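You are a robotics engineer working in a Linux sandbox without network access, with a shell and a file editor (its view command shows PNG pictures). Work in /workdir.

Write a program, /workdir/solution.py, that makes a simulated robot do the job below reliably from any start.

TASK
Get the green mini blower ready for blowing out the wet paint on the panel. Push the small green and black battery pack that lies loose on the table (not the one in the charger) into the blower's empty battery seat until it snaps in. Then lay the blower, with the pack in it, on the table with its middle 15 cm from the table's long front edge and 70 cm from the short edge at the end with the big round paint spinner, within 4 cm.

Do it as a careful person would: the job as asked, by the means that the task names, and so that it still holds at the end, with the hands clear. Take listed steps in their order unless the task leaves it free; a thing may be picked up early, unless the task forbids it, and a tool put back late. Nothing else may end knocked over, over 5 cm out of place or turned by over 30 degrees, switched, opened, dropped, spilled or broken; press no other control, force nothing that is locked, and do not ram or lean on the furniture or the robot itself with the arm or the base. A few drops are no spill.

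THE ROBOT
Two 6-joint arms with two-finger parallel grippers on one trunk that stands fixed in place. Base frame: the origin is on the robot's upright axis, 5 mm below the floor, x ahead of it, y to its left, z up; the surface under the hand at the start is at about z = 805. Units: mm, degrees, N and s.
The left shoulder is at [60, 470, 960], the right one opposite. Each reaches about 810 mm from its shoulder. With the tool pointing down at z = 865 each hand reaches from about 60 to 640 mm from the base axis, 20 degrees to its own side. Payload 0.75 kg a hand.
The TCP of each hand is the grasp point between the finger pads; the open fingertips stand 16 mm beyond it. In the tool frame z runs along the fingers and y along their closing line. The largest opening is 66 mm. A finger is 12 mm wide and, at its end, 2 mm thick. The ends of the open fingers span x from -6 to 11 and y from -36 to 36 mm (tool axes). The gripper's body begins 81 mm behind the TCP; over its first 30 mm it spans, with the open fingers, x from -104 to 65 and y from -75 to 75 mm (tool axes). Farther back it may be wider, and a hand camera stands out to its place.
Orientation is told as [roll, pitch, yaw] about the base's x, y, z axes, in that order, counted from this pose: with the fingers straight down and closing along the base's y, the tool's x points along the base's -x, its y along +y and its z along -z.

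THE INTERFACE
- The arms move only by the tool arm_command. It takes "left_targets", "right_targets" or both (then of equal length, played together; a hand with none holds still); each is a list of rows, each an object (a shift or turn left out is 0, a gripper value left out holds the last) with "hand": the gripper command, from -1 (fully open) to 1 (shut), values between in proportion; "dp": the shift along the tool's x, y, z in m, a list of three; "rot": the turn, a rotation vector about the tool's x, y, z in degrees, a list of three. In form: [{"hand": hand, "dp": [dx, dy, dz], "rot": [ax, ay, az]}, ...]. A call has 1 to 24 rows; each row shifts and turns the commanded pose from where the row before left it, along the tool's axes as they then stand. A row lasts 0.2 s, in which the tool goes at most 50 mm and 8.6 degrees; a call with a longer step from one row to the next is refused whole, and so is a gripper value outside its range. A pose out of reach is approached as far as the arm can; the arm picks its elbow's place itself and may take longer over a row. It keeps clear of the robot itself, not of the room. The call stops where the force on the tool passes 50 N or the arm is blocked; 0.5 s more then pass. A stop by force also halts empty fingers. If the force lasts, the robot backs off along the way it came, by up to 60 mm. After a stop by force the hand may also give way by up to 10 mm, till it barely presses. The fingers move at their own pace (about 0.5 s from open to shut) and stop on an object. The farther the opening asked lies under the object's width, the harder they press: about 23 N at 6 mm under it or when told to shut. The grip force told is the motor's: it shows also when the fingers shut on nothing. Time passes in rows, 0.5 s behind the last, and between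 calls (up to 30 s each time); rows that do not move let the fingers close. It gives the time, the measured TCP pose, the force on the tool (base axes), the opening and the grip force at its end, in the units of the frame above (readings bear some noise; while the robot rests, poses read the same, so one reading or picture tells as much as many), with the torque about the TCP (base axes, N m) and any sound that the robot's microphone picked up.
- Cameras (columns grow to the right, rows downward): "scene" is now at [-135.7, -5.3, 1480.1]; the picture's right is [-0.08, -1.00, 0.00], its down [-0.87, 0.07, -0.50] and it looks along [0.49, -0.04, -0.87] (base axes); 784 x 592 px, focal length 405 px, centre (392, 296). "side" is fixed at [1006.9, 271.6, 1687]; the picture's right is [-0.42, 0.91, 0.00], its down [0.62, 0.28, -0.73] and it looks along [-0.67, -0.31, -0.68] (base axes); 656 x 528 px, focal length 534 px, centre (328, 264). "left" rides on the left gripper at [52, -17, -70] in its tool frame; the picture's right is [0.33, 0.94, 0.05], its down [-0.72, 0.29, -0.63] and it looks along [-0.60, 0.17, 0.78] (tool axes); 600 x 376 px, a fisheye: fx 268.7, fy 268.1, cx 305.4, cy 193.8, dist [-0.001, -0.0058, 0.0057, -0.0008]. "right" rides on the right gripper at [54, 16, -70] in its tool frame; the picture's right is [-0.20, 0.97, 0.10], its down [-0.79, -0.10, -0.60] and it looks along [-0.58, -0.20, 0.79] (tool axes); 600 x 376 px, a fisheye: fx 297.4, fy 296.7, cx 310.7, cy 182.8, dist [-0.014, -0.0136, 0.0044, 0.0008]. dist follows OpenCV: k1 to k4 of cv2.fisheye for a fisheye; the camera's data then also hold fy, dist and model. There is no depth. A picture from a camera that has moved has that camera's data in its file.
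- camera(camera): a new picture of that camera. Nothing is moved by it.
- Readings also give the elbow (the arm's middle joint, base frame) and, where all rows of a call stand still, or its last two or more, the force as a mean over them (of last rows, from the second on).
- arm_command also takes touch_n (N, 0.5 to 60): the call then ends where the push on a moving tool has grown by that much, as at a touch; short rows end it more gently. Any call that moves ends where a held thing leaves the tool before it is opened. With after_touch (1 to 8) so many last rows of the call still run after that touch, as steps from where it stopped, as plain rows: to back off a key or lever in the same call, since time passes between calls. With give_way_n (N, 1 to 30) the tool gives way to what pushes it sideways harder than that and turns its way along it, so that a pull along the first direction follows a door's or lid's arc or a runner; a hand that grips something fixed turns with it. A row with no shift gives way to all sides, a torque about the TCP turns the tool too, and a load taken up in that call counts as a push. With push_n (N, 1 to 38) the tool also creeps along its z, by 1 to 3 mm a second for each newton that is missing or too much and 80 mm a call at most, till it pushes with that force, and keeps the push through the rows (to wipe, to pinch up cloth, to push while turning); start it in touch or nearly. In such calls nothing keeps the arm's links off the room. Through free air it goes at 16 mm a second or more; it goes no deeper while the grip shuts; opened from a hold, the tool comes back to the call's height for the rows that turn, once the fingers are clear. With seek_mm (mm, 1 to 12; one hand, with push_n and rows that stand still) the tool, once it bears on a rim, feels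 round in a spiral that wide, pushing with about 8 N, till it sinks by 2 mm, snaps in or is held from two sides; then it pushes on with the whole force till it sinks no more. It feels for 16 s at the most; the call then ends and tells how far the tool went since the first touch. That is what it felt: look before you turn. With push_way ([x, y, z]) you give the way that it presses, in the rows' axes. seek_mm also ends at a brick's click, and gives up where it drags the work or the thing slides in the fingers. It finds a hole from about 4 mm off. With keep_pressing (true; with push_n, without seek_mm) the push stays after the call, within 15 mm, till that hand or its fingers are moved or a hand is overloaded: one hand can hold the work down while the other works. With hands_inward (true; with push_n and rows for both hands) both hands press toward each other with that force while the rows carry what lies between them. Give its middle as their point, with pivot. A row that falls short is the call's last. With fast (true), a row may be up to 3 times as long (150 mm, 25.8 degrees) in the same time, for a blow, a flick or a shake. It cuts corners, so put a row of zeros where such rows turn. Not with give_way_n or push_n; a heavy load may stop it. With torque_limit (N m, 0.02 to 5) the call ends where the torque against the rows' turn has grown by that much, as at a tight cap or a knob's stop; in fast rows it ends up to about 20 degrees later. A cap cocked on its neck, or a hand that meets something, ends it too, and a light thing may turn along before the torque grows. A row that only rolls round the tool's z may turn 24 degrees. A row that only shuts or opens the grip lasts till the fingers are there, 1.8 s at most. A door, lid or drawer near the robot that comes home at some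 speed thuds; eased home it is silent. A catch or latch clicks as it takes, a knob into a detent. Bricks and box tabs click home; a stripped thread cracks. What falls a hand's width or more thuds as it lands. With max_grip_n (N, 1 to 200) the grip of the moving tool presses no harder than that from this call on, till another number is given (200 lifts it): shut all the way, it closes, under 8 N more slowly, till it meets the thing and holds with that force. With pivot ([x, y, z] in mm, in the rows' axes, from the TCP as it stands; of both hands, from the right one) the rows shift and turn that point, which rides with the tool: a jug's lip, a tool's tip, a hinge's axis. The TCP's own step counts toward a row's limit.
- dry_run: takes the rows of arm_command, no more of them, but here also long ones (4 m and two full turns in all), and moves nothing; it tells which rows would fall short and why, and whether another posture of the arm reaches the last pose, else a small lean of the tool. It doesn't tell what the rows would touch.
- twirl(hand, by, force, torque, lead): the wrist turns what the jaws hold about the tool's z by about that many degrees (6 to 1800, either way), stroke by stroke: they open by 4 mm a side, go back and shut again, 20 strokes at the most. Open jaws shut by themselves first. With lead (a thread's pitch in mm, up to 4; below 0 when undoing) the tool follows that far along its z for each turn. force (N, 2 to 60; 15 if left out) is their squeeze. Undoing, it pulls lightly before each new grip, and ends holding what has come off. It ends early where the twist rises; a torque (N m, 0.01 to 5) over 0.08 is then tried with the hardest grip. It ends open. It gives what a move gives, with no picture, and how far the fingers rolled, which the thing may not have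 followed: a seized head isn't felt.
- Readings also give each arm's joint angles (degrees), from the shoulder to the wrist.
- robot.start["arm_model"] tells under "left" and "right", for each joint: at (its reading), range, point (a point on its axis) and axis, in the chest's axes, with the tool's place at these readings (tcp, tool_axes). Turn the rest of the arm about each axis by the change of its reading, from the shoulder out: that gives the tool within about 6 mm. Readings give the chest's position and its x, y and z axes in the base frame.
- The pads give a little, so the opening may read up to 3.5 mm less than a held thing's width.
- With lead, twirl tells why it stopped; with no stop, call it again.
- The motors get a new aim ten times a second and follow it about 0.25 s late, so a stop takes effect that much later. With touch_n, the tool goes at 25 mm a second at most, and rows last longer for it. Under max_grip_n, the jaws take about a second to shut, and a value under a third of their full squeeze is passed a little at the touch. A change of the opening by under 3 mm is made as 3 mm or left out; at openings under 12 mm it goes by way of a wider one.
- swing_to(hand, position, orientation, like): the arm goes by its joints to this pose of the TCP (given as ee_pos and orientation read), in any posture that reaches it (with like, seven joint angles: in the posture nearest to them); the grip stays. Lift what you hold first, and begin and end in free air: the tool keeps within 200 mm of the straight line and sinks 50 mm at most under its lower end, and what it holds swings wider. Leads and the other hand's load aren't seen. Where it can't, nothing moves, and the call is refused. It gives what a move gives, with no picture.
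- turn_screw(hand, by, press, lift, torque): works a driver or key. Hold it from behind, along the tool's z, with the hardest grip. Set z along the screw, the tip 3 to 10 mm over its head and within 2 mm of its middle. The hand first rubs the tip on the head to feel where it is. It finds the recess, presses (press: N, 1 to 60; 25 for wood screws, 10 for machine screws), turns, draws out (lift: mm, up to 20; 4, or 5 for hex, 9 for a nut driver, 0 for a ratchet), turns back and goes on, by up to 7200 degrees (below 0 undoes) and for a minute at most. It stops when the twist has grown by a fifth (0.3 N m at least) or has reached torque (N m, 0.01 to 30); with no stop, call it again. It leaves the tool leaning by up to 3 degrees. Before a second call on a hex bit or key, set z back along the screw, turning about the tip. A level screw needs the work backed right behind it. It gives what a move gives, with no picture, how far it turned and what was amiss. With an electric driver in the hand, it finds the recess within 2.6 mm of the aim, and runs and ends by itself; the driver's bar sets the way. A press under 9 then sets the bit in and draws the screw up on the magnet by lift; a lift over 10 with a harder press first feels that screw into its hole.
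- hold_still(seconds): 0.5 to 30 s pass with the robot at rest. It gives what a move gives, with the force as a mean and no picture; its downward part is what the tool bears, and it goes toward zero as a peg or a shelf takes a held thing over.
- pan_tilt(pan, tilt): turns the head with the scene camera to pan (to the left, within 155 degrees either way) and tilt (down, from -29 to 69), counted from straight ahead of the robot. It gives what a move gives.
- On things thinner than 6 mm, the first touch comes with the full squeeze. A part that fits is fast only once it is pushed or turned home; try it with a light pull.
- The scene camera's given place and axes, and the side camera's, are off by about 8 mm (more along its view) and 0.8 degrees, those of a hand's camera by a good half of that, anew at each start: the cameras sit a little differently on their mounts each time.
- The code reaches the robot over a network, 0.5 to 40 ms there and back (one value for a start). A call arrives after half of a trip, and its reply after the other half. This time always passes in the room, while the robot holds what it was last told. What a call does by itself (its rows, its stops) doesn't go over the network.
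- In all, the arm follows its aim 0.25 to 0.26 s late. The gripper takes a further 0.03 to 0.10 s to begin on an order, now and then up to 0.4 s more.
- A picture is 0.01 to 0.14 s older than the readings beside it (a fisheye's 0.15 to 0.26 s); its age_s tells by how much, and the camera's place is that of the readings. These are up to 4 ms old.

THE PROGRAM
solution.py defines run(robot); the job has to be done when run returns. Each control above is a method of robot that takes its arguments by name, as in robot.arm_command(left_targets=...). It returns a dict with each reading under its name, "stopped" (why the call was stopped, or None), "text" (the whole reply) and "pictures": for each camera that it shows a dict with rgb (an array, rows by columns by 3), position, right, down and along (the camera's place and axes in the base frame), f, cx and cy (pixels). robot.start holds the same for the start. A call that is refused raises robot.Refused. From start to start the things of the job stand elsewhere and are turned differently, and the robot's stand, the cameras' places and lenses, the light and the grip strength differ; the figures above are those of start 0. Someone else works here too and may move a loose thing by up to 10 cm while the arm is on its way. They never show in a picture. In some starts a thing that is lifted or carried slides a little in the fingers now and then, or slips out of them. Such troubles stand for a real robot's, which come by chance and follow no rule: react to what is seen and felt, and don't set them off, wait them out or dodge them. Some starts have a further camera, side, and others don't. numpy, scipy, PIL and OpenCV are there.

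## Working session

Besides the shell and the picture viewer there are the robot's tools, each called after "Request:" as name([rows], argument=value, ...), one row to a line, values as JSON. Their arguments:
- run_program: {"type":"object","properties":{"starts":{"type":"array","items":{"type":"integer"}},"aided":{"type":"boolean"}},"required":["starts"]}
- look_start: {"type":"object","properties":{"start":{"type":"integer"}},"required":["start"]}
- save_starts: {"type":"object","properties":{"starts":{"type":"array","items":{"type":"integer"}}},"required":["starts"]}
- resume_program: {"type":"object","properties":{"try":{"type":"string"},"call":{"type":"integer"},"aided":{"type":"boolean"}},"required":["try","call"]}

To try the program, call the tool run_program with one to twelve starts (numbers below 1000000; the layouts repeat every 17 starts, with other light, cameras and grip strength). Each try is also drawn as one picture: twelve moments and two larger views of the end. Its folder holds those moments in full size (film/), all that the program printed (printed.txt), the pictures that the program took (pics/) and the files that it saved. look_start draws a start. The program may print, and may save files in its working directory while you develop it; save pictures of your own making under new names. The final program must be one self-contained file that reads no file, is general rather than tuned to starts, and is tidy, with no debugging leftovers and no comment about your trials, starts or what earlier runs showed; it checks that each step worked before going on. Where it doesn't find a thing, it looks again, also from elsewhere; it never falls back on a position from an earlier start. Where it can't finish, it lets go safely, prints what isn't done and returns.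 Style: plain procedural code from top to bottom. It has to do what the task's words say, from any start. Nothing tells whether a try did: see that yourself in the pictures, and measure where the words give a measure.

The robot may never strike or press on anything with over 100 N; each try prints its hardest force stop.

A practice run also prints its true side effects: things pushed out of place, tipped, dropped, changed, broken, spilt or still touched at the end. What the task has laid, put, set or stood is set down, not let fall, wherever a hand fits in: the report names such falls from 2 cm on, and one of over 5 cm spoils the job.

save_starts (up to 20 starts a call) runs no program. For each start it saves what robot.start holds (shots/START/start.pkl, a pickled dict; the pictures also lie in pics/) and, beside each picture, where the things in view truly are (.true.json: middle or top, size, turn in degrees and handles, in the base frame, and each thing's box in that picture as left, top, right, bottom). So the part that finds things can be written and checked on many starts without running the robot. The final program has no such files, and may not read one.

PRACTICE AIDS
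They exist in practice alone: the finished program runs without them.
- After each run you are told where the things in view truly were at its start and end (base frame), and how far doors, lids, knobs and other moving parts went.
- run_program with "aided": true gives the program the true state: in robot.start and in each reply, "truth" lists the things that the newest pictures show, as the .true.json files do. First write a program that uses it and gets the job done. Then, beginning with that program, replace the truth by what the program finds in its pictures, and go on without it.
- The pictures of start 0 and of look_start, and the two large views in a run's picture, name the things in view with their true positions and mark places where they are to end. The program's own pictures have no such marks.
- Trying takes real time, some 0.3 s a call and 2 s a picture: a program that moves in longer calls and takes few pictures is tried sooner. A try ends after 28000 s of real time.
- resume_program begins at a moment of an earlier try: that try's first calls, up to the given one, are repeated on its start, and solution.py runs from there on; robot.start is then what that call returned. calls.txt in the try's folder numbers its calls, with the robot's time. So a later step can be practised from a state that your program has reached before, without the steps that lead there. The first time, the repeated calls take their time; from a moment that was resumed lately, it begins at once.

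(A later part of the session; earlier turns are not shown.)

```bash
cd /workdir && cat mk.sh && wc -l src/*.py && ./mk.sh clean && wc -l solution.py && cat src/00_head.py src/10_geometry.py
```

```text
#!/bin/sh
cd /workdir
if [ "$1" = clean ]; then cat src/*.py > solution.py; else cat src/*.py dev/spy.py dev/dbg.py "$@" > solution.py; fi
cd /tmp && python3 -c "exec(open('/workdir/solution.py').read())"
   16 src/00_head.py
   90 src/10_geometry.py
   58 src/20_shapes.py
   55 src/25_models.py
  141 src/30_vision.py
  180 src/40_arms.py
   95 src/45_table.py
  231 src/48_plan.py
  188 src/50_look.py
  268 src/60_steps.py
 1322 total
1322 solution.py
"""Snap the loose battery pack into the mini blower, then lay the blower on its place.

Lengths are in mm and angles in degrees; poses are 4 x 4 matrices in the base frame.
"""
from itertools import combinations, product

import cv2
import numpy as np
from numpy.linalg import inv, norm
from scipy.optimize import least_squares
from scipy.spatial import ConvexHull
from scipy.spatial.transform import Rotation

LIGHT, GREEN, DARK, MIXED = range(4)


# ---------------------------------------------------------------- geometry

def turn(vector):
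    return Rotation.from_rotvec(vector, degrees=True).as_matrix()


def turn_of(matrix):
    return Rotation.from_matrix(matrix[:3, :3]).as_rotvec(degrees=True)


def frame(place=(0, 0, 0), axes=np.eye(3)):
    result = np.eye(4)
    result[:3, :3], result[:3, 3] = axes, place
    return result


def shift(x=0.0, y=0.0, z=0.0):
    return frame((x, y, z))


def spin(x=0.0, y=0.0, z=0.0):
    return frame(axes=turn([x, y, z]))


def nudge(by):
    return frame(by[:3], turn(by[3:]))


def apply(pose, points):
    return np.asarray(points, float) @ pose[:3, :3].T + pose[:3, 3]


def sweep(poses, points):
    return np.vstack([apply(pose, points) for pose in poses])


def unit(vectors):
    return vectors / (norm(vectors, axis=-1, keepdims=True) + 1e-12)


def wrap(angle):
    return (angle + 180) % 360 - 180


def heading(vector):
    return np.degrees(np.arctan2(vector[1], vector[0]))


def apart(poses, pose):
    """How far poses are from another along the table."""
    return norm((poses - pose)[..., :2, 3], axis=-1)


def upright(pose):
    return pose[2, 2] > 0.9


def project(view, points):
    """Pixels of points that are given in the camera's axes."""
    off = np.hypot(points[..., 0], points[..., 1]) + 1e-9
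    if "dist" in view:
        angle = np.arctan2(off, points[..., 2])
        scale = angle * np.polyval([*view["dist"][::-1], 1], np.minimum(angle, 1.5) ** 2) / off
    else:
        scale = 1 / np.maximum(points[..., 2], 1e-3)
    return (points[..., :2] * scale[..., None] * [view["f"], view.get("fy", view["f"])]
            + [view["cx"] - 0.5, view["cy"] - 0.5])


def sight_lines(view, pixels):
    """Unit vectors through pixels, in the camera's axes."""
    flat = (np.asarray(pixels, float) - [view["cx"] - 0.5, view["cy"] - 0.5]) / [view["f"], view.get("fy", view["f"])]
    off = norm(flat, axis=-1, keepdims=True) + 1e-9
    angle = np.arctan(off)
    if "dist" in view:
        for _ in range(8):
            angle = off / np.polyval([*view["dist"][::-1], 1], angle ** 2)
    return np.concatenate([np.sin(angle) * flat / off, np.cos(angle)], axis=-1)


def on_level(camera, ways, height):
    """Where sight lines, given in the camera's axes, come down to that height."""
    ways = ways @ camera[:3, :3].T
    return camera[:3, 3] + ways * (height - camera[2, 3]) / np.minimum(ways[..., 2:], -0.01)


def sample(image, pixels):
    return cv2.remap(image, np.asarray(pixels, np.float32), None, cv2.INTER_LINEAR)
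```

```bash
cd /workdir && cat src/60_steps.py
```

```text
# ---------------------------------------------------------------- the steps of the job

def home_in(job, hand, name, pose, tolerance):
    """Bring the tool to a pose that is given in the thing's axes, looking at the thing after every move."""
    for allowed in tolerance * np.linspace(1, 2, 5):
        move(job, hand, job[name] @ pose)
        track(job, hand, look(job, hand), name)
        if norm(apply(tool_pose(job, hand), TIPS) - apply(job[name] @ pose, TIPS)) < allowed:
            return
    raise Setback(f"the {hand} hand does not come to rest at the {name}")


def approach(job, plan):
    """Bring the fingers, opened for the planned grip, to just short of it."""
    name, hand, grip = plan["name"], plan["hand"], plan["grip"]
    travel(job, hand, job[name] @ grip["pose"] @ shift(z=-85))
    track(job, hand, look(job, hand), name)
    home_in(job, hand, name, grip["pose"] @ shift(z=-38), 5)
    if apart(job[name], plan["route"][0]) > 25:
        raise Setback(f"the {name} has been moved")
    set_fingers(job, hand, grip["opening"])
    home_in(job, hand, name, grip["pose"] @ shift(z=-15), 2)


def take(job, plan):
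    name, hand, grip = plan["name"], plan["hand"], plan["grip"]
    approach(job, plan)
    home_in(job, hand, name, grip["pose"], 2.4)
    set_fingers(job, hand, 0)
    if abs(finger_gap(job, hand) - grip["width"]) > 5:
        raise Setback(f"the fingers missed the {name}")
    job["held"] = dict(name=name, hand=hand, pose=inv(tool_pose(job, hand)) @ job[name], grip=grip, way_back=[])


def held_pose(job):
    return tool_pose(job, job["held"]["hand"]) @ job["held"]["pose"]


def check_hold(job):
    """See how the held thing sits in the fingers now; gives the view.

    Where the fingers hide it, their opening has to tell, but that will not do for a grip that must be exact."""
    held = job["held"]
    name, hand = held["name"], held["hand"]
    view = look(job, hand)
    for drop in (0, 5, 10, 15):
        job[name] = shift(z=-drop) @ held_pose(job)
        pose, share = fit(view, SHAPES[name], job[name], (3, 3, 4, 4, 4, 2),
                          pivot=apply(inv(held["pose"]), TIPS), beside=neighbour(job, name))
        if share > 0.6:
            held["pose"] = inv(tool_pose(job, hand)) @ pose
            return view
    if held["grip"].get("exact") or abs(finger_gap(job, hand) - held["grip"]["width"]) > 5:
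        raise Setback(f"the {name} has shifted in the fingers")
    return view


def bring(job, *poses, pace=10):
    """Move the held thing through these poses and see that it is still held; gives the view."""
    move(job, job["held"]["hand"], *(np.array(poses) @ inv(job["held"]["pose"])), pace=pace)
    return check_hold(job)


def carry(job, plan):
    """Take the thing, lift it a little and bring it over the end of its route; gives that end."""
    take(job, plan)
    route = frame(job[plan["name"]][:3, 3] - plan["route"][0][:3, 3]) @ plan["route"]
    for stage in [route[1:2], *np.array_split(route[2:-1], (len(route) + 1) // 4)]:
        bring(job, *stage)
    return route[-1]


def let_go(job):
    """Open the fingers and back off; fingers that are caught between the seat's walls are worked out first."""
    hand, opening = job["held"]["hand"], job["held"]["grip"]["opening"]
    ease(job, hand)
    for _ in range(5):
        set_fingers(job, hand, opening)
        if finger_gap(job, hand) > opening - 4:
            break
        set_fingers(job, hand, 0)
        move(job, hand, shift(z=4) @ tool_pose(job, hand), pace=5)
    else:
        raise Setback("the fingers do not open")
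    job["held"] = None
    move(job, hand, tool_pose(job, hand) @ shift(z=-38), pace=8)
    set_fingers(job, hand, 66)


def relocate(job, plan):
    """Carry a thing to the planned place and set it down there."""
    goal = carry(job, plan)
    if not sink(job, plan["hand"], shift(z=-25) @ goal @ inv(job["held"]["pose"]), 5):
        raise Setback(f"the {plan['name']} does not meet the table")
    let_go(job)


def push_home(job, hand, home, lowest):
    """Push down over the tool's home pose, harder and harder, till the pack snaps in or the tool is that low."""
    for force in range(10, 55, 3):
        bear_down(job, hand, home, force)
        if job["snapped"] or norm(job["reply"][hand + "_ft_force"]) > 41 or tool_pose(job, hand)[2, 3] < lowest:
            break
    call(job, "hold_still", seconds=0.5)


def push_in_and_let_go(job, hand, home):
    """Push the held pack home. Where the fingers slide on it instead, leave it leaning so that it cannot fall out."""
    push_home(job, hand, home, tool_pose(job, hand)[2, 3] - 3.5)
    if not job["snapped"]:
        ease(job, hand)
        move(job, hand, job["blower"] @ LEANING @ inv(job["blower"] @ ON_CATCH) @ over(job, hand, home), pace=5)
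    let_go(job)


def put_pack_in(job, plan):
    """Bring the pack over the seat, lower it in and push it home."""
    hand = plan["hand"]
    carry(job, plan)
    held = job["held"]
    if apply(inv(held["pose"]), TIPS)[2] > PACK_HEIGHT - 10:
        raise Setback("the pack has slid too far down to be pushed in")
    bring(job, job["blower"] @ PORCH @ shift(z=SEAT[2, 3] + SEAT_DEPTH + 8))
    held["way_back"] = [tool_pose(job, hand)]
    for out, above, tolerance in [(13, 7, 3), (1.5, 3.5, 1.2)]:
        station = SEAT @ shift(0, -out, SEAT_DEPTH + above)
        for _ in range(6):
            view = bring(job, job["blower"] @ station, pace=6)
            hide(view, PACK, held_pose(job))
            track(job, hand, view, "blower")
            if apart(job["blower"] @ station, held_pose(job)) < tolerance:
                break
    seat = job["blower"] @ SEAT
    for offset in [(0, -1.5, SEAT_DEPTH - 4), (0, 0, SEAT_DEPTH - 9), (0, 0, -3)]:
        if sink(job, hand, seat @ frame(offset) @ inv(held["pose"]), 9):
            break
    if (inv(seat) @ held_pose(job))[2, 3] > SEAT_DEPTH - 4:
        raise Setback("the pack caught on the seat's rim")
    held["way_back"] = []
    push_in_and_let_go(job, hand, seat @ inv(held["pose"]))


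def press_on_top(job, plan):
    """Push the pack home with the fingertips on its top."""
    hand = plan["hand"]
    approach(job, plan)
    set_fingers(job, hand, 14)
    home = job["blower"] @ SEAT @ inv(ON_CATCH) @ plan["grip"]["pose"]
    if sink(job, hand, shift(z=-8) @ home, 4):
        push_home(job, hand, home, home[2, 3] - 5)
        job["snapped"] = job["snapped"] or abs(tool_pose(job, hand) - home)[2, 3] < 3
    ease(job, hand)
    move(job, hand, shift(z=30) @ home, pace=8)


def straighten(job, plan):
    """Take a pack that has snapped in askew, set it upright and push it home."""
    take(job, plan)
    hand, home = plan["hand"], job["blower"] @ SEAT @ inv(job["in seat"]) @ plan["grip"]["pose"]
    move(job, hand, over(job, hand, home), pace=6)
    push_in_and_let_go(job, hand, home)


def take_out(job, plan):
    """Take a pack that sits loose in the seat and stand it on the table again."""
    take(job, plan)
    hand, grip = plan["hand"], inv(job["in seat"]) @ plan["grip"]["pose"]
    way = [shift(z=8) @ job["in seat"], shift(0, -25, 12) @ job["in seat"], PORCH @ shift(z=LIFTS["pack"])]
    move(job, hand, *(job["blower"] @ way @ grip), pace=6)
    sink(job, hand, job["blower"] @ PORCH @ shift(z=-25) @ grip, 5)
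    let_go(job)


def mend_seating(job):
    """Deal with a pack that sits high or askew in the seat; pressing on its top is not tried twice running."""
    top = apply(inv(SEAT) @ job["in seat"], (0, 0, PACK_HEIGHT))
    by_top = not job["snapped"] and abs(top[0]) < 4 and top[1] > -4 and job["mendings"] % 2 == 0
    plan = plan_at_seat(job, ON_CATCH @ shift(0, 1.5, ABOVE_GRIP) if by_top else job["in seat"] @ shift(z=2))
    if plan is NO_PLAN:
        relocate(job, first_plan(job, plan_seat_in_reach))
        return
    job["mendings"] += 1
    if by_top:
        press_on_top(job, plan)
    elif job["snapped"]:
        straighten(job, plan)
    else:
        take_out(job, plan)


def recover(job):
    """After a setback: set down what is held, open the hands and lift them clear."""
    held = job["held"]
    if held and finger_gap(job, held["hand"]) > 8:
        here = tool_pose(job, held["hand"])
        for pose in held.pop("way_back", []):
            move(job, held["hand"], shift(z=pose[2, 3] - here[2, 3]) @ here, pose)
        sink(job, held["hand"], shift(z=-70) @ tool_pose(job, held["hand"]), 7)
        let_go(job)
    job["held"] = None
    for hand in HANDS:
        if tool_pose(job, hand)[2, 3] < job["height"] + 110:
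            ease(job, hand)
            set_fingers(job, hand, min(finger_gap(job, hand) + 6, 66))
            move(job, hand, tool_pose(job, hand) @ shift(z=-50), pace=8)
        if finger_gap(job, hand) < 64:
            set_fingers(job, hand, 66)


def miss_at_goal(job):
    job["table"] = table_corner(job["head views"], job["height"])
    return apart(job["blower"] @ BLOWER_MIDDLE, job["table"] @ GOAL)


def next_step(job):
    """Look how things stand and do what is due; tells whether the job is done."""
    for hand in HANDS:
        if "mount" not in job[hand]:
            find_camera(job, hand)
    if "table" not in job:
        find_table(job)
    if not search_with_head(job, "blower"):
        raise Setback("the blower is not to be seen")
    by_head, miss = job["blower"], miss_at_goal(job)
    inspect_blower(job)
    if job["in seat"] is None:
        inspect_pack(job)
        job["snapped"] = False
        plan = plan_seating(job, job["blower"])
        if plan is NO_PLAN:
            relocate(job, first_plan(job, plan_blower_to_pack, plan_standing_pack, plan_making_room))
        else:
            inspect_blower(job, [plan["hand"]])
            put_pack_in(job, plan)
    elif not job["snapped"] or (norm(turn_of(job["in seat"])) > 6 and job["mendings"] < 3):
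        mend_seating(job)
    elif miss > 20:
        job["blower"] = by_head
        relocate(job, first_plan(job, plan_laying))
    else:
        return True
    return False


def run(robot):
    job = {"robot": robot, "reply": robot.start, "height": 805.0, "snapped": False, "in seat": None, "held": None,
           "mendings": 0, "setbacks": []}
    for hand in HANDS:
        job[hand] = dict(lag=USUAL_LAG, way=np.full(6, 0.5), skew=np.eye(3),
                         aim=joints_for(hand, read_pose(robot.start, hand)))
    done = False
    for rounds_left in range(24, -3, -1):
        try:
            recover(job)
            if done or rounds_left <= 0:
                for hand in HANDS:
                    park(job, hand)
                break
            done = next_step(job)
        except (Setback, robot.Refused) as trouble:
            print("Setback:", trouble)
            job["setbacks"].append(str(trouble))
    if done:
        print("The pack is snapped in and the blower lies on its place.")
    elif job["snapped"]:
        print("Not done: the pack has snapped in, but the blower is not known to lie on its place.")
    else:
        print("Not done: the pack is not snapped in, and the blower has not been laid on its place.")
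```

Request:
run_program(starts=[204,205,206,207,208,209,210,211,212])

```text
start 204: the program ran to its end; ended at 311 s after 206 calls; force stops 0; side effects: none; picture: runs/031_start204/film.png
truly, at the start (base frame, mm): mini blower middle [357.0, -77.0, 835.0], turned 133.0 degrees; pouring table front top [369.0, -52.0, 805.0], turned -86.0 degrees; blower impeller middle [375.0, -102.0, 860.0], turned to -0.0 degrees (shut 0.0, open 360.0); blower switch middle [344.0, -126.0, 859.0], turned to 8.0 degrees (shut 8.0, open -8.0); battery pack middle [403.0, -230.0, 826.0], turned -60.0 degrees; bottle cap middle [569.0, 365.0, 982.0], turned -114.0 degrees; pouring medium bottle middle [569.0, 365.0, 896.0], turned -114.0 degrees
truly, at the end (base frame, mm): mini blower middle [377.0, 175.0, 835.0], turned 46.0 degrees; pouring table front top [369.0, -52.0, 805.0], turned -86.0 degrees; bottle cap middle [569.0, 365.0, 982.0], turned -114.0 degrees; blower switch middle [327.0, 186.0, 859.0], turned to 8.0 degrees (shut 8.0, open -8.0)
truly, parts that move: blower impeller turns from 0 (shut) to 360 (open) degrees: -0 at the start, -0 to -0 on the way, -0 at the end; blower switch turns from 8 (shut) to -8 (open) degrees: 8 at the start, 8 to 8 on the way, 8 at the end; spinner speed dial turns from 0 (shut) to 180 (open) degrees: 0 at the start, 0 to 0 on the way, 0 at the end
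Setback: the blower is no longer where it was
The pack is snapped in and the blower lies on its place.

start 205: the program ran to its end; ended at 645 s after 401 calls; force stops 0; side effects: none; picture: runs/031_start205/film.png
truly, at the start (base frame, mm): mini blower middle [534.0, 27.0, 837.0], turned -43.0 degrees; pouring table front top [497.0, -52.0, 806.0], turned -95.0 degrees; battery pack middle [506.0, -223.0, 827.0], turned -82.0 degrees; blower impeller middle [514.0, 51.0, 862.0], turned to -0.0 degrees (shut 0.0, open 360.0); blower switch middle [544.0, 77.0, 861.0], turned to 8.0 degrees (shut 8.0, open -8.0); bottle cap middle [633.0, 294.0, 989.0], turned 59.0 degrees
truly, at the end (base frame, mm): mini blower middle [543.0, 167.0, 837.0], turned -32.0 degrees; pouring table front top [497.0, -52.0, 806.0], turned -95.0 degrees
truly, parts that move: blower impeller turns from 0 (shut) to 360 (open) degrees: -0 at the start, -0 to -0 on the way, -0 at the end; blower switch turns from 8 (shut) to -8 (open) degrees: 8 at the start, 8 to 8 on the way, 8 at the end; spinner speed dial turns from 0 (shut) to 180 (open) degrees: 0 at the start, 0 to 0 on the way, 0 at the end
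Setback: the right hand does not come to rest at the blower
Setback: stopped in row 14 (left hand): the held thing left the tool; the commanded pose is now the measured one
Setback: stopped in row 5 (right hand): the held thing left the tool; the commanded pose is now the measured one
Setback: stopped in row 13 (right hand): the held thing left the tool; the commanded pose is now the measured one
Setback: the pack has slid too far down to be pushed in
The pack is snapped in and the blower lies on its place.

start 206: the program ran to its end; ended at 264 s after 177 calls; force stops 0; side effects: none; picture: runs/031_start206/film.png
truly, at the start (base frame, mm): mini blower middle [282.0, 44.0, 837.0], turned -134.0 degrees; pouring table front top [325.0, -62.0, 807.0], turned -89.0 degrees; blower impeller middle [306.0, 63.0, 862.0], turned to 0.0 degrees (shut 0.0, open 360.0); blower switch middle [331.0, 32.0, 861.0], turned to 8.0 degrees (shut 8.0, open -8.0); battery pack middle [339.0, -256.0, 828.0], turned -107.0 degrees; bottle cap middle [687.0, 270.0, 989.0], turned -89.0 degrees; washing-up liquid bottle middle [687.0, 270.0, 901.0], turned -89.0 degrees
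truly, at the end (base frame, mm): mini blower middle [346.0, 167.0, 837.0], turned 36.0 degrees; pouring table front top [325.0, -62.0, 807.0], turned -89.0 degrees; blower switch middle [299.0, 187.0, 861.0], turned to 8.0 degrees (shut 8.0, open -8.0)
truly, parts that move: blower impeller turns from 0 (shut) to 360 (open) degrees: 0 at the start, 0 to 0 on the way, -0 at the end; blower switch turns from 8 (shut) to -8 (open) degrees: 8 at the start, 8 to 8 on the way, 8 at the end; spinner speed dial turns from 0 (shut) to 180 (open) degrees: 0 at the start, 0 to 0 on the way, 0 at the end
The pack is snapped in and the blower lies on its place.

start 207: the program ran to its end; ended at 804 s after 535 calls; force stops 0; side effects: none; picture: runs/031_start207/film.png
truly, at the start (base frame, mm): mini blower middle [396.0, 56.0, 822.0], turned -172.0 degrees; pouring table front top [425.0, 7.0, 792.0], turned -84.0 degrees; blower switch middle [429.0, 17.0, 846.0], turned to 8.0 degrees (shut 8.0, open -8.0); battery pack middle [466.0, -174.0, 813.0], turned -68.0 degrees; blower impeller middle [427.0, 57.0, 847.0], turned to -0.0 degrees (shut 0.0, open 360.0); bottle cap middle [572.0, 448.0, 969.0], turned -105.0 degrees; pouring medium bottle middle [572.0, 448.0, 883.0], turned -105.0 degrees; crimson paint pot middle [691.0, -298.0, 816.0], turned -24.0 degrees; crimson paint lid middle [691.0, -298.0, 797.0], turned -24.0 degrees
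truly, at the end (base frame, mm): mini blower middle [429.0, 229.0, 822.0], turned -13.0 degrees; pouring table front top [425.0, 7.0, 792.0], turned -84.0 degrees; bottle cap middle [572.0, 448.0, 969.0], turned -105.0 degrees; blower switch middle [414.0, 278.0, 846.0], turned to 8.0 degrees (shut 8.0, open -8.0); blower impeller middle [400.0, 240.0, 847.0], turned to -0.0 degrees (shut 0.0, open 360.0)
truly, parts that move: blower switch turns from 8 (shut) to -8 (open) degrees: 8 at the start, 8 to 8 on the way, 8 at the end; blower impeller turns from 0 (shut) to 360 (open) degrees: -0 at the start, -0 to -0 on the way, -0 at the end; spinner speed dial turns from 0 (shut) to 180 (open) degrees: 0 at the start, 0 to 0 on the way, 0 at the end
Setback: no safe way is found to move the blower or the pack
Setback: no safe way is found to move the blower or the pack
The pack is snapped in and the blower lies on its place.

start 208: the program ran to its end; ended at 257 s after 182 calls; force stops 0; side effects: none; picture: runs/031_start208/film.png
truly, at the start (base frame, mm): mini blower middle [347.0, -42.0, 837.0], turned 99.0 degrees; pouring table front top [346.0, -101.0, 807.0], turned -90.0 degrees; blower switch middle [308.0, -75.0, 861.0], turned to 8.0 degrees (shut 8.0, open -8.0); blower impeller middle [348.0, -73.0, 862.0], turned to 0.0 degrees (shut 0.0, open 360.0); battery pack middle [364.0, -296.0, 828.0], turned -128.0 degrees; crimson paint pot middle [577.0, -433.0, 831.0], turned -30.0 degrees; crimson paint lid middle [577.0, -433.0, 812.0], turned -30.0 degrees; wet painted panel middle [676.0, -45.0, 824.0], turned -116.0 degrees; thin white paint pot middle [674.0, -433.0, 832.0], turned 40.0 degrees
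truly, at the end (base frame, mm): mini blower middle [372.0, 118.0, 837.0], turned 25.0 degrees; pouring table front top [346.0, -101.0, 807.0], turned -90.0 degrees
truly, parts that move: blower switch turns from 8 (shut) to -8 (open) degrees: 8 at the start, 8 to 8 on the way, 8 at the end; blower impeller turns from 0 (shut) to 360 (open) degrees: 0 at the start, 0 to 0 on the way, -0 at the end
The pack is snapped in and the blower lies on its place.

start 209: the program ran to its end; ended at 491 s after 320 calls; force stops 0; side effects: none; picture: runs/031_start209/film.png
truly, at the start (base frame, mm): mini blower middle [357.0, -25.0, 834.0], turned -134.0 degrees; pouring table front top [360.0, -6.0, 803.0], turned -86.0 degrees; blower switch middle [406.0, -36.0, 858.0], turned to 8.0 degrees (shut 8.0, open -8.0); blower impeller middle [381.0, -6.0, 859.0], turned to -0.0 degrees (shut 0.0, open 360.0); battery pack middle [400.0, -180.0, 824.0], turned -58.0 degrees; bottle cap middle [530.0, 416.0, 986.0], turned 140.0 degrees; washing-up liquid bottle middle [530.0, 416.0, 897.0], turned 140.0 degrees; crimson paint pot middle [615.0, -319.0, 827.0], turned -26.0 degrees; crimson paint lid middle [615.0, -319.0, 809.0], turned -26.0 degrees
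truly, at the end (base frame, mm): mini blower middle [366.0, 215.0, 834.0], turned 65.0 degrees; pouring table front top [360.0, -6.0, 803.0], turned -86.0 degrees; bottle cap middle [530.0, 416.0, 986.0], turned 140.0 degrees; blower switch middle [316.0, 210.0, 858.0], turned to 8.0 degrees (shut 8.0, open -8.0); blower impeller middle [350.0, 189.0, 859.0], turned to 0.0 degrees (shut 0.0, open 360.0)
truly, parts that move: blower switch turns from 8 (shut) to -8 (open) degrees: 8 at the start, 8 to 8 on the way, 8 at the end; blower impeller turns from 0 (shut) to 360 (open) degrees: -0 at the start, -0 to -0 on the way, 0 at the end
Setback: the pack has slid too far down to be pushed in
Setback: stopped in row 13 (left hand): the held thing left the tool; the commanded pose is now the measured one
Setback: stopped in row 12 (left hand): the held thing left the tool; the commanded pose is now the measured one
Setback: stopped in row 8 (left hand): the held thing left the tool; the commanded pose is now the measured one
The pack is snapped in and the blower lies on its place.

start 210: the program ran to its end; ended at 323 s after 215 calls; force stops 0; side effects: none; picture: runs/031_start210/film.png
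truly, at the start (base frame, mm): mini blower middle [401.0, -40.0, 831.0], turned 132.0 degrees; pouring table front top [378.0, -80.0, 800.0], turned -86.0 degrees; blower impeller middle [418.0, -66.0, 856.0], turned to -0.0 degrees (shut 0.0, open 360.0); blower switch middle [386.0, -89.0, 855.0], turned to 8.0 degrees (shut 8.0, open -8.0); bottle cap middle [616.0, 265.0, 978.0], turned 92.0 degrees; battery pack middle [419.0, -263.0, 821.0], turned -64.0 degrees; pouring medium bottle middle [616.0, 265.0, 892.0], turned 92.0 degrees
truly, at the end (base frame, mm): mini blower middle [391.0, 143.0, 831.0], turned 43.0 degrees; pouring table front top [378.0, -80.0, 800.0], turned -86.0 degrees
truly, parts that move: blower impeller turns from 0 (shut) to 360 (open) degrees: -0 at the start, -0 to -0 on the way, -0 at the end; blower switch turns from 8 (shut) to -8 (open) degrees: 8 at the start, 8 to 8 on the way, 8 at the end; spinner speed dial turns from 0 (shut) to 180 (open) degrees: 0 at the start, 0 to 0 on the way, 0 at the end
Setback: stopped in row 13 (right hand): the held thing left the tool; the commanded pose is now the measured one
The pack is snapped in and the blower lies on its place.

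start 211: the program ran to its end; ended at 312 s after 205 calls; force stops 0; side effects: none; picture: runs/031_start211/film.png
truly, at the start (base frame, mm): mini blower middle [382.0, -12.0, 836.0], turned 83.0 degrees; pouring table front top [378.0, -91.0, 806.0], turned -93.0 degrees; blower switch middle [335.0, -33.0, 860.0], turned to 8.0 degrees (shut 8.0, open -8.0); blower impeller middle [374.0, -42.0, 861.0], turned to 0.0 degrees (shut 0.0, open 360.0); battery pack middle [391.0, -282.0, 827.0], turned -140.0 degrees; bottle cap middle [630.0, 234.0, 988.0], turned -1.0 degrees; crimson paint pot middle [591.0, -435.0, 830.0], turned -33.0 degrees; washing-up liquid bottle middle [630.0, 234.0, 900.0], turned -1.0 degrees; crimson paint lid middle [591.0, -435.0, 811.0], turned -33.0 degrees; thin white paint pot middle [688.0, -439.0, 832.0], turned 37.0 degrees; white paint cup middle [564.0, -588.0, 856.0], turned -93.0 degrees; thin white paint lid middle [688.0, -439.0, 811.0], turned 37.0 degrees; wet painted panel middle [727.0, -10.0, 823.0], turned -53.0 degrees
truly, at the end (base frame, mm): mini blower middle [418.0, 130.0, 836.0], turned 48.0 degrees; pouring table front top [378.0, -91.0, 806.0], turned -93.0 degrees
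truly, parts that move: blower switch turns from 8 (shut) to -8 (open) degrees: 8 at the start, 8 to 8 on the way, 8 at the end; blower impeller turns from 0 (shut) to 360 (open) degrees: 0 at the start, 0 to 0 on the way, 0 at the end; spinner speed dial turns from 0 (shut) to 180 (open) degrees: 0 at the start, 0 to 0 on the way, 0 at the end
Setback: the blower is no longer where it was
The pack is snapped in and the blower lies on its place.

start 212: the program ran to its end; ended at 241 s after 156 calls; force stops 0; side effects: none; picture: runs/031_start212/film.png
truly, at the start (base frame, mm): mini blower middle [438.0, 31.0, 825.0], turned 22.0 degrees; pouring table front top [372.0, -68.0, 794.0], turned -92.0 degrees; blower switch middle [397.0, 62.0, 848.0], turned to 8.0 degrees (shut 8.0, open -8.0); blower impeller middle [408.0, 23.0, 849.0], turned to -0.0 degrees (shut 0.0, open 360.0); battery pack middle [369.0, -253.0, 815.0], turned -99.0 degrees
truly, at the end (base frame, mm): mini blower middle [409.0, 142.0, 825.0], turned 26.0 degrees; pouring table front top [372.0, -68.0, 794.0], turned -92.0 degrees
truly, parts that move: blower switch turns from 8 (shut) to -8 (open) degrees: 8 at the start, 8 to 8 on the way, 8 at the end; blower impeller turns from 0 (shut) to 360 (open) degrees: -0 at the start, -0 to -0 on the way, 0 at the end
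Setback: the blower is no longer where it was
The pack is snapped in and the blower lies on its place.
```

```bash
cd /workdir && cat src/20_shapes.py src/25_models.py src/30_vision.py
```

```text
# ---------------------------------------------------------------- shapes

def box(xs, ys, zs):
    return np.array(list(product(xs, ys, zs)), float)


def soft_box(xs, ys, zs, radius):
    rounding = unit(box((0, 1), (0, 1), (0, 1))[1:]) * radius
    return np.vstack([corner + side * (rounding - radius)
                      for corner, side in zip(box(xs, ys, zs), box(*[(-1, 1)] * 3))])


def lathe(x, y, profile, count=32):
    """Points of an upright round body; the profile lists (radius, height)."""
    angles = np.arange(count) * 2 * np.pi / count
    return np.array([(x + r * np.cos(a), y + r * np.sin(a), z) for r, z in profile for a in angles])


def pipe(*sections):
    """Points of a round body along x; a section is (x, y, z, radius)."""
    return np.vstack([lathe(y, z, [(r, x)], 20)[:, [2, 0, 1]] for x, y, z, r in sections])


def balls(radius, *centres):
    rings = np.radians([-75, -45, -15, 15, 45, 75])
    ball = lathe(0, 0, list(zip(radius * np.cos(rings), radius * np.sin(rings))), 12)
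    return np.vstack([ball + centre for centre in centres])


def solid(parts):
    """A shape made of convex parts, each as (shade, corners, face planes)."""
    return [(shade, points, np.unique(ConvexHull(points).equations.round(5), axis=0)) for shade, points in parts]


def placed(shape, pose):
    return [(shade, apply(pose, points), planes @ inv(pose)) for shade, points, planes in shape]


def clearance(shape, points):
    """About how near the nearest of the points comes to the shape."""
    return min((points.reshape(-1, 3) @ planes[:, :3].T + planes[:, 3]).max(1).min() for _, _, planes in shape)


def shades_seen(shape, eye, targets):
    """The shade of the first part that each ray from the eye through a target meets."""
    ways = unit(targets - eye)
    depth, shades = np.full(len(ways), np.inf), np.full(len(ways), LIGHT)
    for shade, points, planes in shape:
        middle = points.mean(0)
        near = np.flatnonzero(norm(np.cross(ways, middle - eye), axis=1) <= norm(points - middle, axis=1).max())
        slope = ways[near] @ planes[:, :3].T
        reach = -(planes[:, :3] @ eye + planes[:, 3]) / np.where(slope == 0, 1e-12, slope)
        enter = np.where(slope < 0, reach, 0).max(1)
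        met = (enter < np.where(slope >= 0, reach, np.inf).min(1)) & (enter < depth[near])
        depth[near[met]], shades[near[met]] = enter[met], shade
    return shades


# The blower as it lies: the origin is on the table under the grille, x runs along the nozzle,
# and the battery seat is a slot on the -y side that takes the pack from above.
HANDLE = [(x, y, 53.5) for x, y in [(-22.2, -1.2), (-44.2, 10.1), (-46.6, 16.1), (-41.1, 32), (-36, 35.4),
                                    (0, 32.9), (22.6, 36.3), (27.9, 22.5), (19.4, 7.7)]]
BLOWER = solid([
    (GREEN, lathe(0, 0, [(24.9, 1), (27.9, 4), (30.3, 32)])),
    (GREEN, lathe(0, 0, [(27.3, 31.3), (30.3, 35.3), (30.3, 48.2), (29, 50.6), (26, 51.6)])),
    (GREEN, lathe(0, 0, [(17.7, 51), (17.7, 60.1)])),
    (MIXED, lathe(0, 0, [(15, 60.1), (15, 60.2)])),
    (GREEN, soft_box((-32.7, 17), (-33.6, -10.9), (1, 33.2), 2.5)),
    (GREEN, soft_box((-32.7, -30.1), (-52.4, -30.6), (1, 33.2), 0.7)),
    (GREEN, soft_box((14.4, 17), (-52.4, -30.6), (1, 33.2), 0.7)),
    (GREEN, soft_box((-32.7, 17), (-52.6, -30.6), (1, 8), 1)),
    (GREEN, pipe((0, 19.9, 41.1, 10.4), (36.9, 19.9, 41.1, 10.4))),
    (DARK, pipe((36.9, 19.9, 41.1, 9.9), (117, 19.9, 41.1, 5.4))),
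    (DARK, apply(shift(4.3, 39) @ spin(z=28), box((-10.3, 10.3), (-3.4, 3.4), (47.9, 61.7)))),
    (GREEN, apply(shift(9.9, 33.9) @ spin(z=17), soft_box((-15.5, 15.5), (-5.4, 5.4), (47.3, 61), 2.5))),
    *[(GREEN, balls(5.6, a, b)) for a, b in zip(HANDLE, HANDLE[1:])],
    *[(MIXED, box((x - 2.1, x + 2.1), (-46.2, -40), (8, 8.1))) for x in (-15.8, 0.3)],
    *[(LIGHT, lathe(x, y, [(1.6, 52.5), (1.6, 52.6)], 10)) for x, y in [(-22.3, -8.4), (-3.3, -23.8), (18.7, -14.9)]],
])

# The pack as it stands: the origin is the middle of its bottom, x points to the end with the plus sign.
PACK = solid([(DARK, soft_box((-19.8, 19.8), (-7.7, 7.7), (0, 34), 1.5)),
              (GREEN, soft_box((-20.9, 20.9), (-8.8, 8.8), (27.7, 41.8), 3))])

SHAPES = {"blower": BLOWER, "pack": PACK}
SEAT = shift(-7.8, -43, 8)  # the seated pack, in the blower's axes
SEAT_DEPTH = 25.2
ON_CATCH = SEAT @ shift(z=9)  # where the seat's catch holds the pack up until it snaps in
LEANING = ON_CATCH @ shift(0, -2.7, 1.5) @ spin(x=-13)  # on the catch, and against the seat's back wall
HOME_STANCES = [SEAT @ spin(x=lean) for lean in range(-8, 25, 4)]
# A pack that is not home may stand too far out or on the catch, be cocked on an end wall, or lie toppled half out.
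LOOSE_STANCES = [*[SEAT @ shift(y=y) for y in (-4.5, -8)],
                 *[ON_CATCH @ shift(y=lean / 5) @ spin(x=lean) for lean in range(-12, 21, 4)],
                 *[SEAT @ shift(-10.5 * side, y, 16.5) @ spin(y=38 * side) for side, y in product((1, -1), (0, -4))],
                 *[SEAT @ shift(0, y, 11) @ spin(x=102) for y in (1, -6)]]
BLOWER_MIDDLE = shift(30.5, -4)
PACK_MIDDLE = (0, 0, 21)
PACK_HEIGHT = 41.8
TIPS = (3.9, 0, 16.15)  # the point between the fingertips, in the tool's axes
GOAL = shift(150, -700)  # from the table's corner
PACK_ON_FACE, PACK_ON_END = shift(0, 21, 7.7) @ spin(x=88), shift(-21, 0, 19.8) @ spin(y=88)
RESTS = {"blower": [np.eye(4)], "pack": [np.eye(4), PACK_ON_FACE, PACK_ON_END, shift(z=PACK_HEIGHT) @ spin(x=180)]}


def fingers(gap):
    """Both fingers in the tool's axes."""
    wedge = np.vstack([box((-1.1, 8.9), (0, 1.6), [16.15]), box((-14.8, 17.2), (3.6, 18.4), [-24])])
    knuckle = np.vstack([box((-14, 17), (2, 16), [-16]), box((-17, 18), (3, 34), (-26, -45)),
                         box((-22, 23), (0, 40), [-66])])
    return solid([(shade, (points + [0, gap / 2, 0]) * [1, side, 1])
                  for shade, points in [(DARK, wedge), (MIXED, knuckle)] for side in (1, -1)])


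# ---------------------------------------------------------------- finding shapes in pictures

def prepare(picture):
    """A view: the picture with the table's colour made white, and the camera's pose."""
    rgb = picture["rgb"].astype(np.float32)
    bright = rgb.mean(2)
    rgb /= np.median(rgb[bright >= np.percentile(bright, 65)], axis=0) + 1e-3
    axes = Rotation.from_matrix(np.transpose([picture["right"], picture["down"], picture["along"]])).as_matrix()
    return dict(picture, rgb=rgb, bright=rgb.mean(2), green=rgb @ np.float32([-0.75, 1, -0.25]),
                free=np.ones_like(bright), pose=frame(picture["position"], axes))


def greens(view):
    return (view["green"] > 0.07) & (view["green"] > 0.45 * view["bright"])


def rim(points, eye, spacing):
    """Evenly spaced points round a convex part as the eye sees it, and the way outward at each."""
    way = unit(points.mean(0) - eye)
    across = unit(np.cross(way, [0.6, 0.8, 0.01]))
    rays = (points - eye) @ np.transpose([across, np.cross(way, across), way])
    flat = rays[:, :2] / np.maximum(rays[:, 2:], 5)
    ring = cv2.convexHull(np.float32(flat * 1000), returnPoints=False).ravel()
    ring = np.append(ring, ring[0])
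    run = np.append(0, np.cumsum(norm(np.diff(flat[ring], axis=0), axis=1)))
    part, side = np.modf(np.interp(np.arange(0, run[-1], spacing), run, np.arange(len(run))))
    first, last = points[ring[side.astype(int)]], points[np.roll(ring, -1)[side.astype(int)]]
    spots = first + (last - first) * part[:, None]
    return spots, unit(np.cross(last - first, spots - eye))


def silhouette(view, shape, pose):
    """A picture of the shape's shades, with the higher parts over the lower ones."""
    seen = inv(view["pose"]) @ pose
    image = np.zeros(view["free"].shape, np.uint8)
    for shade, points, _ in shape:
        pixels = project(view, apply(seen, rim(points, inv(seen)[:3, 3], 2 / view["f"])[0]))
        cv2.fillPoly(image, [np.int32(pixels.clip(-9999, 9999).round())], shade)
    return image


def hide(view, shape, pose):
    """Leave out what the shape covers."""
    view["free"] = view["free"] * (cv2.dilate(silhouette(view, shape, pose), np.ones((7, 7))) == 0)


def outline(shape, eye, pixel, beside=()):
    """The shape's visible edges: points, steps of a pixel to their stronger side, and which are green."""
    points, steps = map(np.vstack, zip(*[rim(corners, eye, 3 * pixel) for _, corners, _ in shape]))
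    steps *= norm(points - eye, axis=1, keepdims=True) * pixel
    probes = np.vstack([points + steps * k for k in (-2.5, -0.1, 0.1, 2.5)])
    deep, inner, outer, far = shades = shades_seen([*shape, *beside], eye, probes).reshape(4, -1)
    clear = (deep == inner) & (outer == far) & (inner != outer) & (shades.max(0) < MIXED)
    green = (inner == GREEN) | (outer == GREEN)
    steps *= np.where(inner == np.where(green, GREEN, LIGHT), 1, -1)[:, None]
    return points[clear], steps[clear], green[clear]


def edges(view, pixels, normals, green, span):
    """Along each normal: the pixel where green or brightness falls off, whether it does, whether it could be seen."""
    offsets = np.arange(-span - 3, span + 3.1, 0.5)
    lines = pixels[:, None] + normals[:, None] * offsets[:, None]
    beside = (normals[:, ::-1] * [1, -1])[:, None]
    values = sum(np.where(green[:, None], sample(view["green"], lines + beside * k),
                          sample(view["bright"], lines + beside * k)) for k in (-1, 0, 1)) / 3
    free = sample(view["free"], lines) > 0.99
    fall = cv2.filter2D(values, -1, np.float32([[1, 2, 2, 0, -2, -2, -1]]) / 5)
    high, low = values[:, 1:-11], np.minimum(values[:, 11:-1], values[:, 8:-4])
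    before, here, after = fall[:, 5:-7], fall[:, 6:-6], fall[:, 7:-5]
    is_edge = ((here > before) & (here >= after) & (high - low > 0.06) & free[:, 1:-11] & free[:, 11:-1]
               & (low < high * np.where(green, 0.45, 0.8)[:, None]))
    merit = is_edge * (high - low) / (abs(high) + 0.1) * np.sqrt(abs(here)) / (1 + 2 * (offsets[6:-6] / span) ** 2)
    best = np.arange(len(pixels)), merit.argmax(1)
    offset = offsets[6:-6][best[1]] + (before - after)[best] / np.minimum((before + after - 2 * here)[best], -1e-6) / 4
    visible = free[:, len(offsets) // 2]
    return pixels + normals * offset[:, None], is_edge[best] & visible, visible


def fit(view, shape, pose, doubt, spans=(14, 9, 6, 4, 2.5, 2), pivot=(0, 0, 30), beside=()):
    """Fit the shape's outline to the picture; doubt tells how far the pose may be off, in mm and degrees.

    Beside lists parts of other things, where they are. Gives the pose and the share of the outline that fits."""
    centre = frame(apply(pose, pivot))
    prior = np.diag(np.array(doubt, float) ** -2)
    change = np.zeros(6)

    def seen(by):
        return inv(view["pose"]) @ centre @ nudge(by) @ inv(centre) @ pose

    def misses(by):
        return ((project(view, apply(seen(by), points)) - targets) * normals).sum(1)

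    for span in spans:
        around = placed(beside, inv(view["pose"] @ seen(change)))
        points, steps, green = outline(shape, inv(seen(change))[:3, 3], 1 / view["f"], around)
        if len(points) < 5:
            return pose, 0.0
        pixels = project(view, apply(seen(change), points))
        normals = unit(project(view, apply(seen(change), points + steps)) - pixels)
        targets, found, visible = edges(view, pixels, normals, green, span)
        slopes = np.array([misses(change + step) - misses(change) for step in np.eye(6) / 100]) * 100
        for width in (span, span / 2, span / 4, span / 4):
            miss = misses(change)
            weighted = slopes * found / (1 + (miss / width) ** 2) ** 2 / (span / 2) ** 2
            change -= np.linalg.solve(weighted @ slopes.T + prior, weighted @ miss + prior @ change)
    share = (found & (abs(misses(change)) < 1.5)).sum() / max(visible.sum(), 0.4 * len(points))
    return view["pose"] @ seen(change), share


def green_spots(view, height):
    """The places of the green patches at about that height, each with its area in square mm, largest first."""
    mask = cv2.morphologyEx(np.uint8(greens(view) * view["free"]), cv2.MORPH_CLOSE, np.ones((3, 3)))
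    _, _, stats, centres = cv2.connectedComponentsWithStats(mask)
    places = on_level(view["pose"], sight_lines(view, centres[1:]), height)
    areas = stats[1:, cv2.CC_STAT_AREA] * (norm(places - view["pose"][:3, 3], axis=1) / view["f"]) ** 2
    return [(places[k], areas[k]) for k in np.argsort(-areas)]


def slide(view, shape, pose, reach):
    """Shift the pose over the table to where the shape's green and black cover the picture's best.

    Gives the pose and how well they agree, from 0 to 1."""
    drawn = silhouette(view, shape, pose)
    middle = apply(pose, np.vstack([points for _, points, _ in shape]).mean(0))
    margin = int(reach * view["f"] / norm(middle - view["pose"][:3, 3])) + 1
    left, top, width, height = cv2.boundingRect(drawn)
    if width == 0:
        return pose, 0.0
    wanted = np.float32(np.dstack([drawn == GREEN, drawn == DARK])[top:top + height, left:left + width])
    window = np.s_[top:top + height + 2 * margin, left:left + width + 2 * margin]
    green, dark, free = [np.pad(np.float32(layer), margin)[window]
                         for layer in (greens(view), np.clip((0.9 - view["bright"]) / 0.5, 0, 1), view["free"])]
    shown = np.dstack([green, dark * (1 - green)]) * free[..., None]
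    common = cv2.matchTemplate(shown, wanted, cv2.TM_CCORR)
    expected = cv2.matchTemplate(free, wanted.sum(2), cv2.TM_CCORR)
    stray = shown[..., 0].sum() - cv2.matchTemplate(shown[..., 0], wanted[..., 0], cv2.TM_CCORR)
    _, match, _, corner = cv2.minMaxLoc(common / np.maximum(expected + stray, 0.5 * wanted.sum() + 1))
    pixel = project(view, apply(inv(view["pose"]), middle)) + corner - margin
    return frame(on_level(view["pose"], sight_lines(view, pixel), middle[2]) - middle) @ pose, match
```

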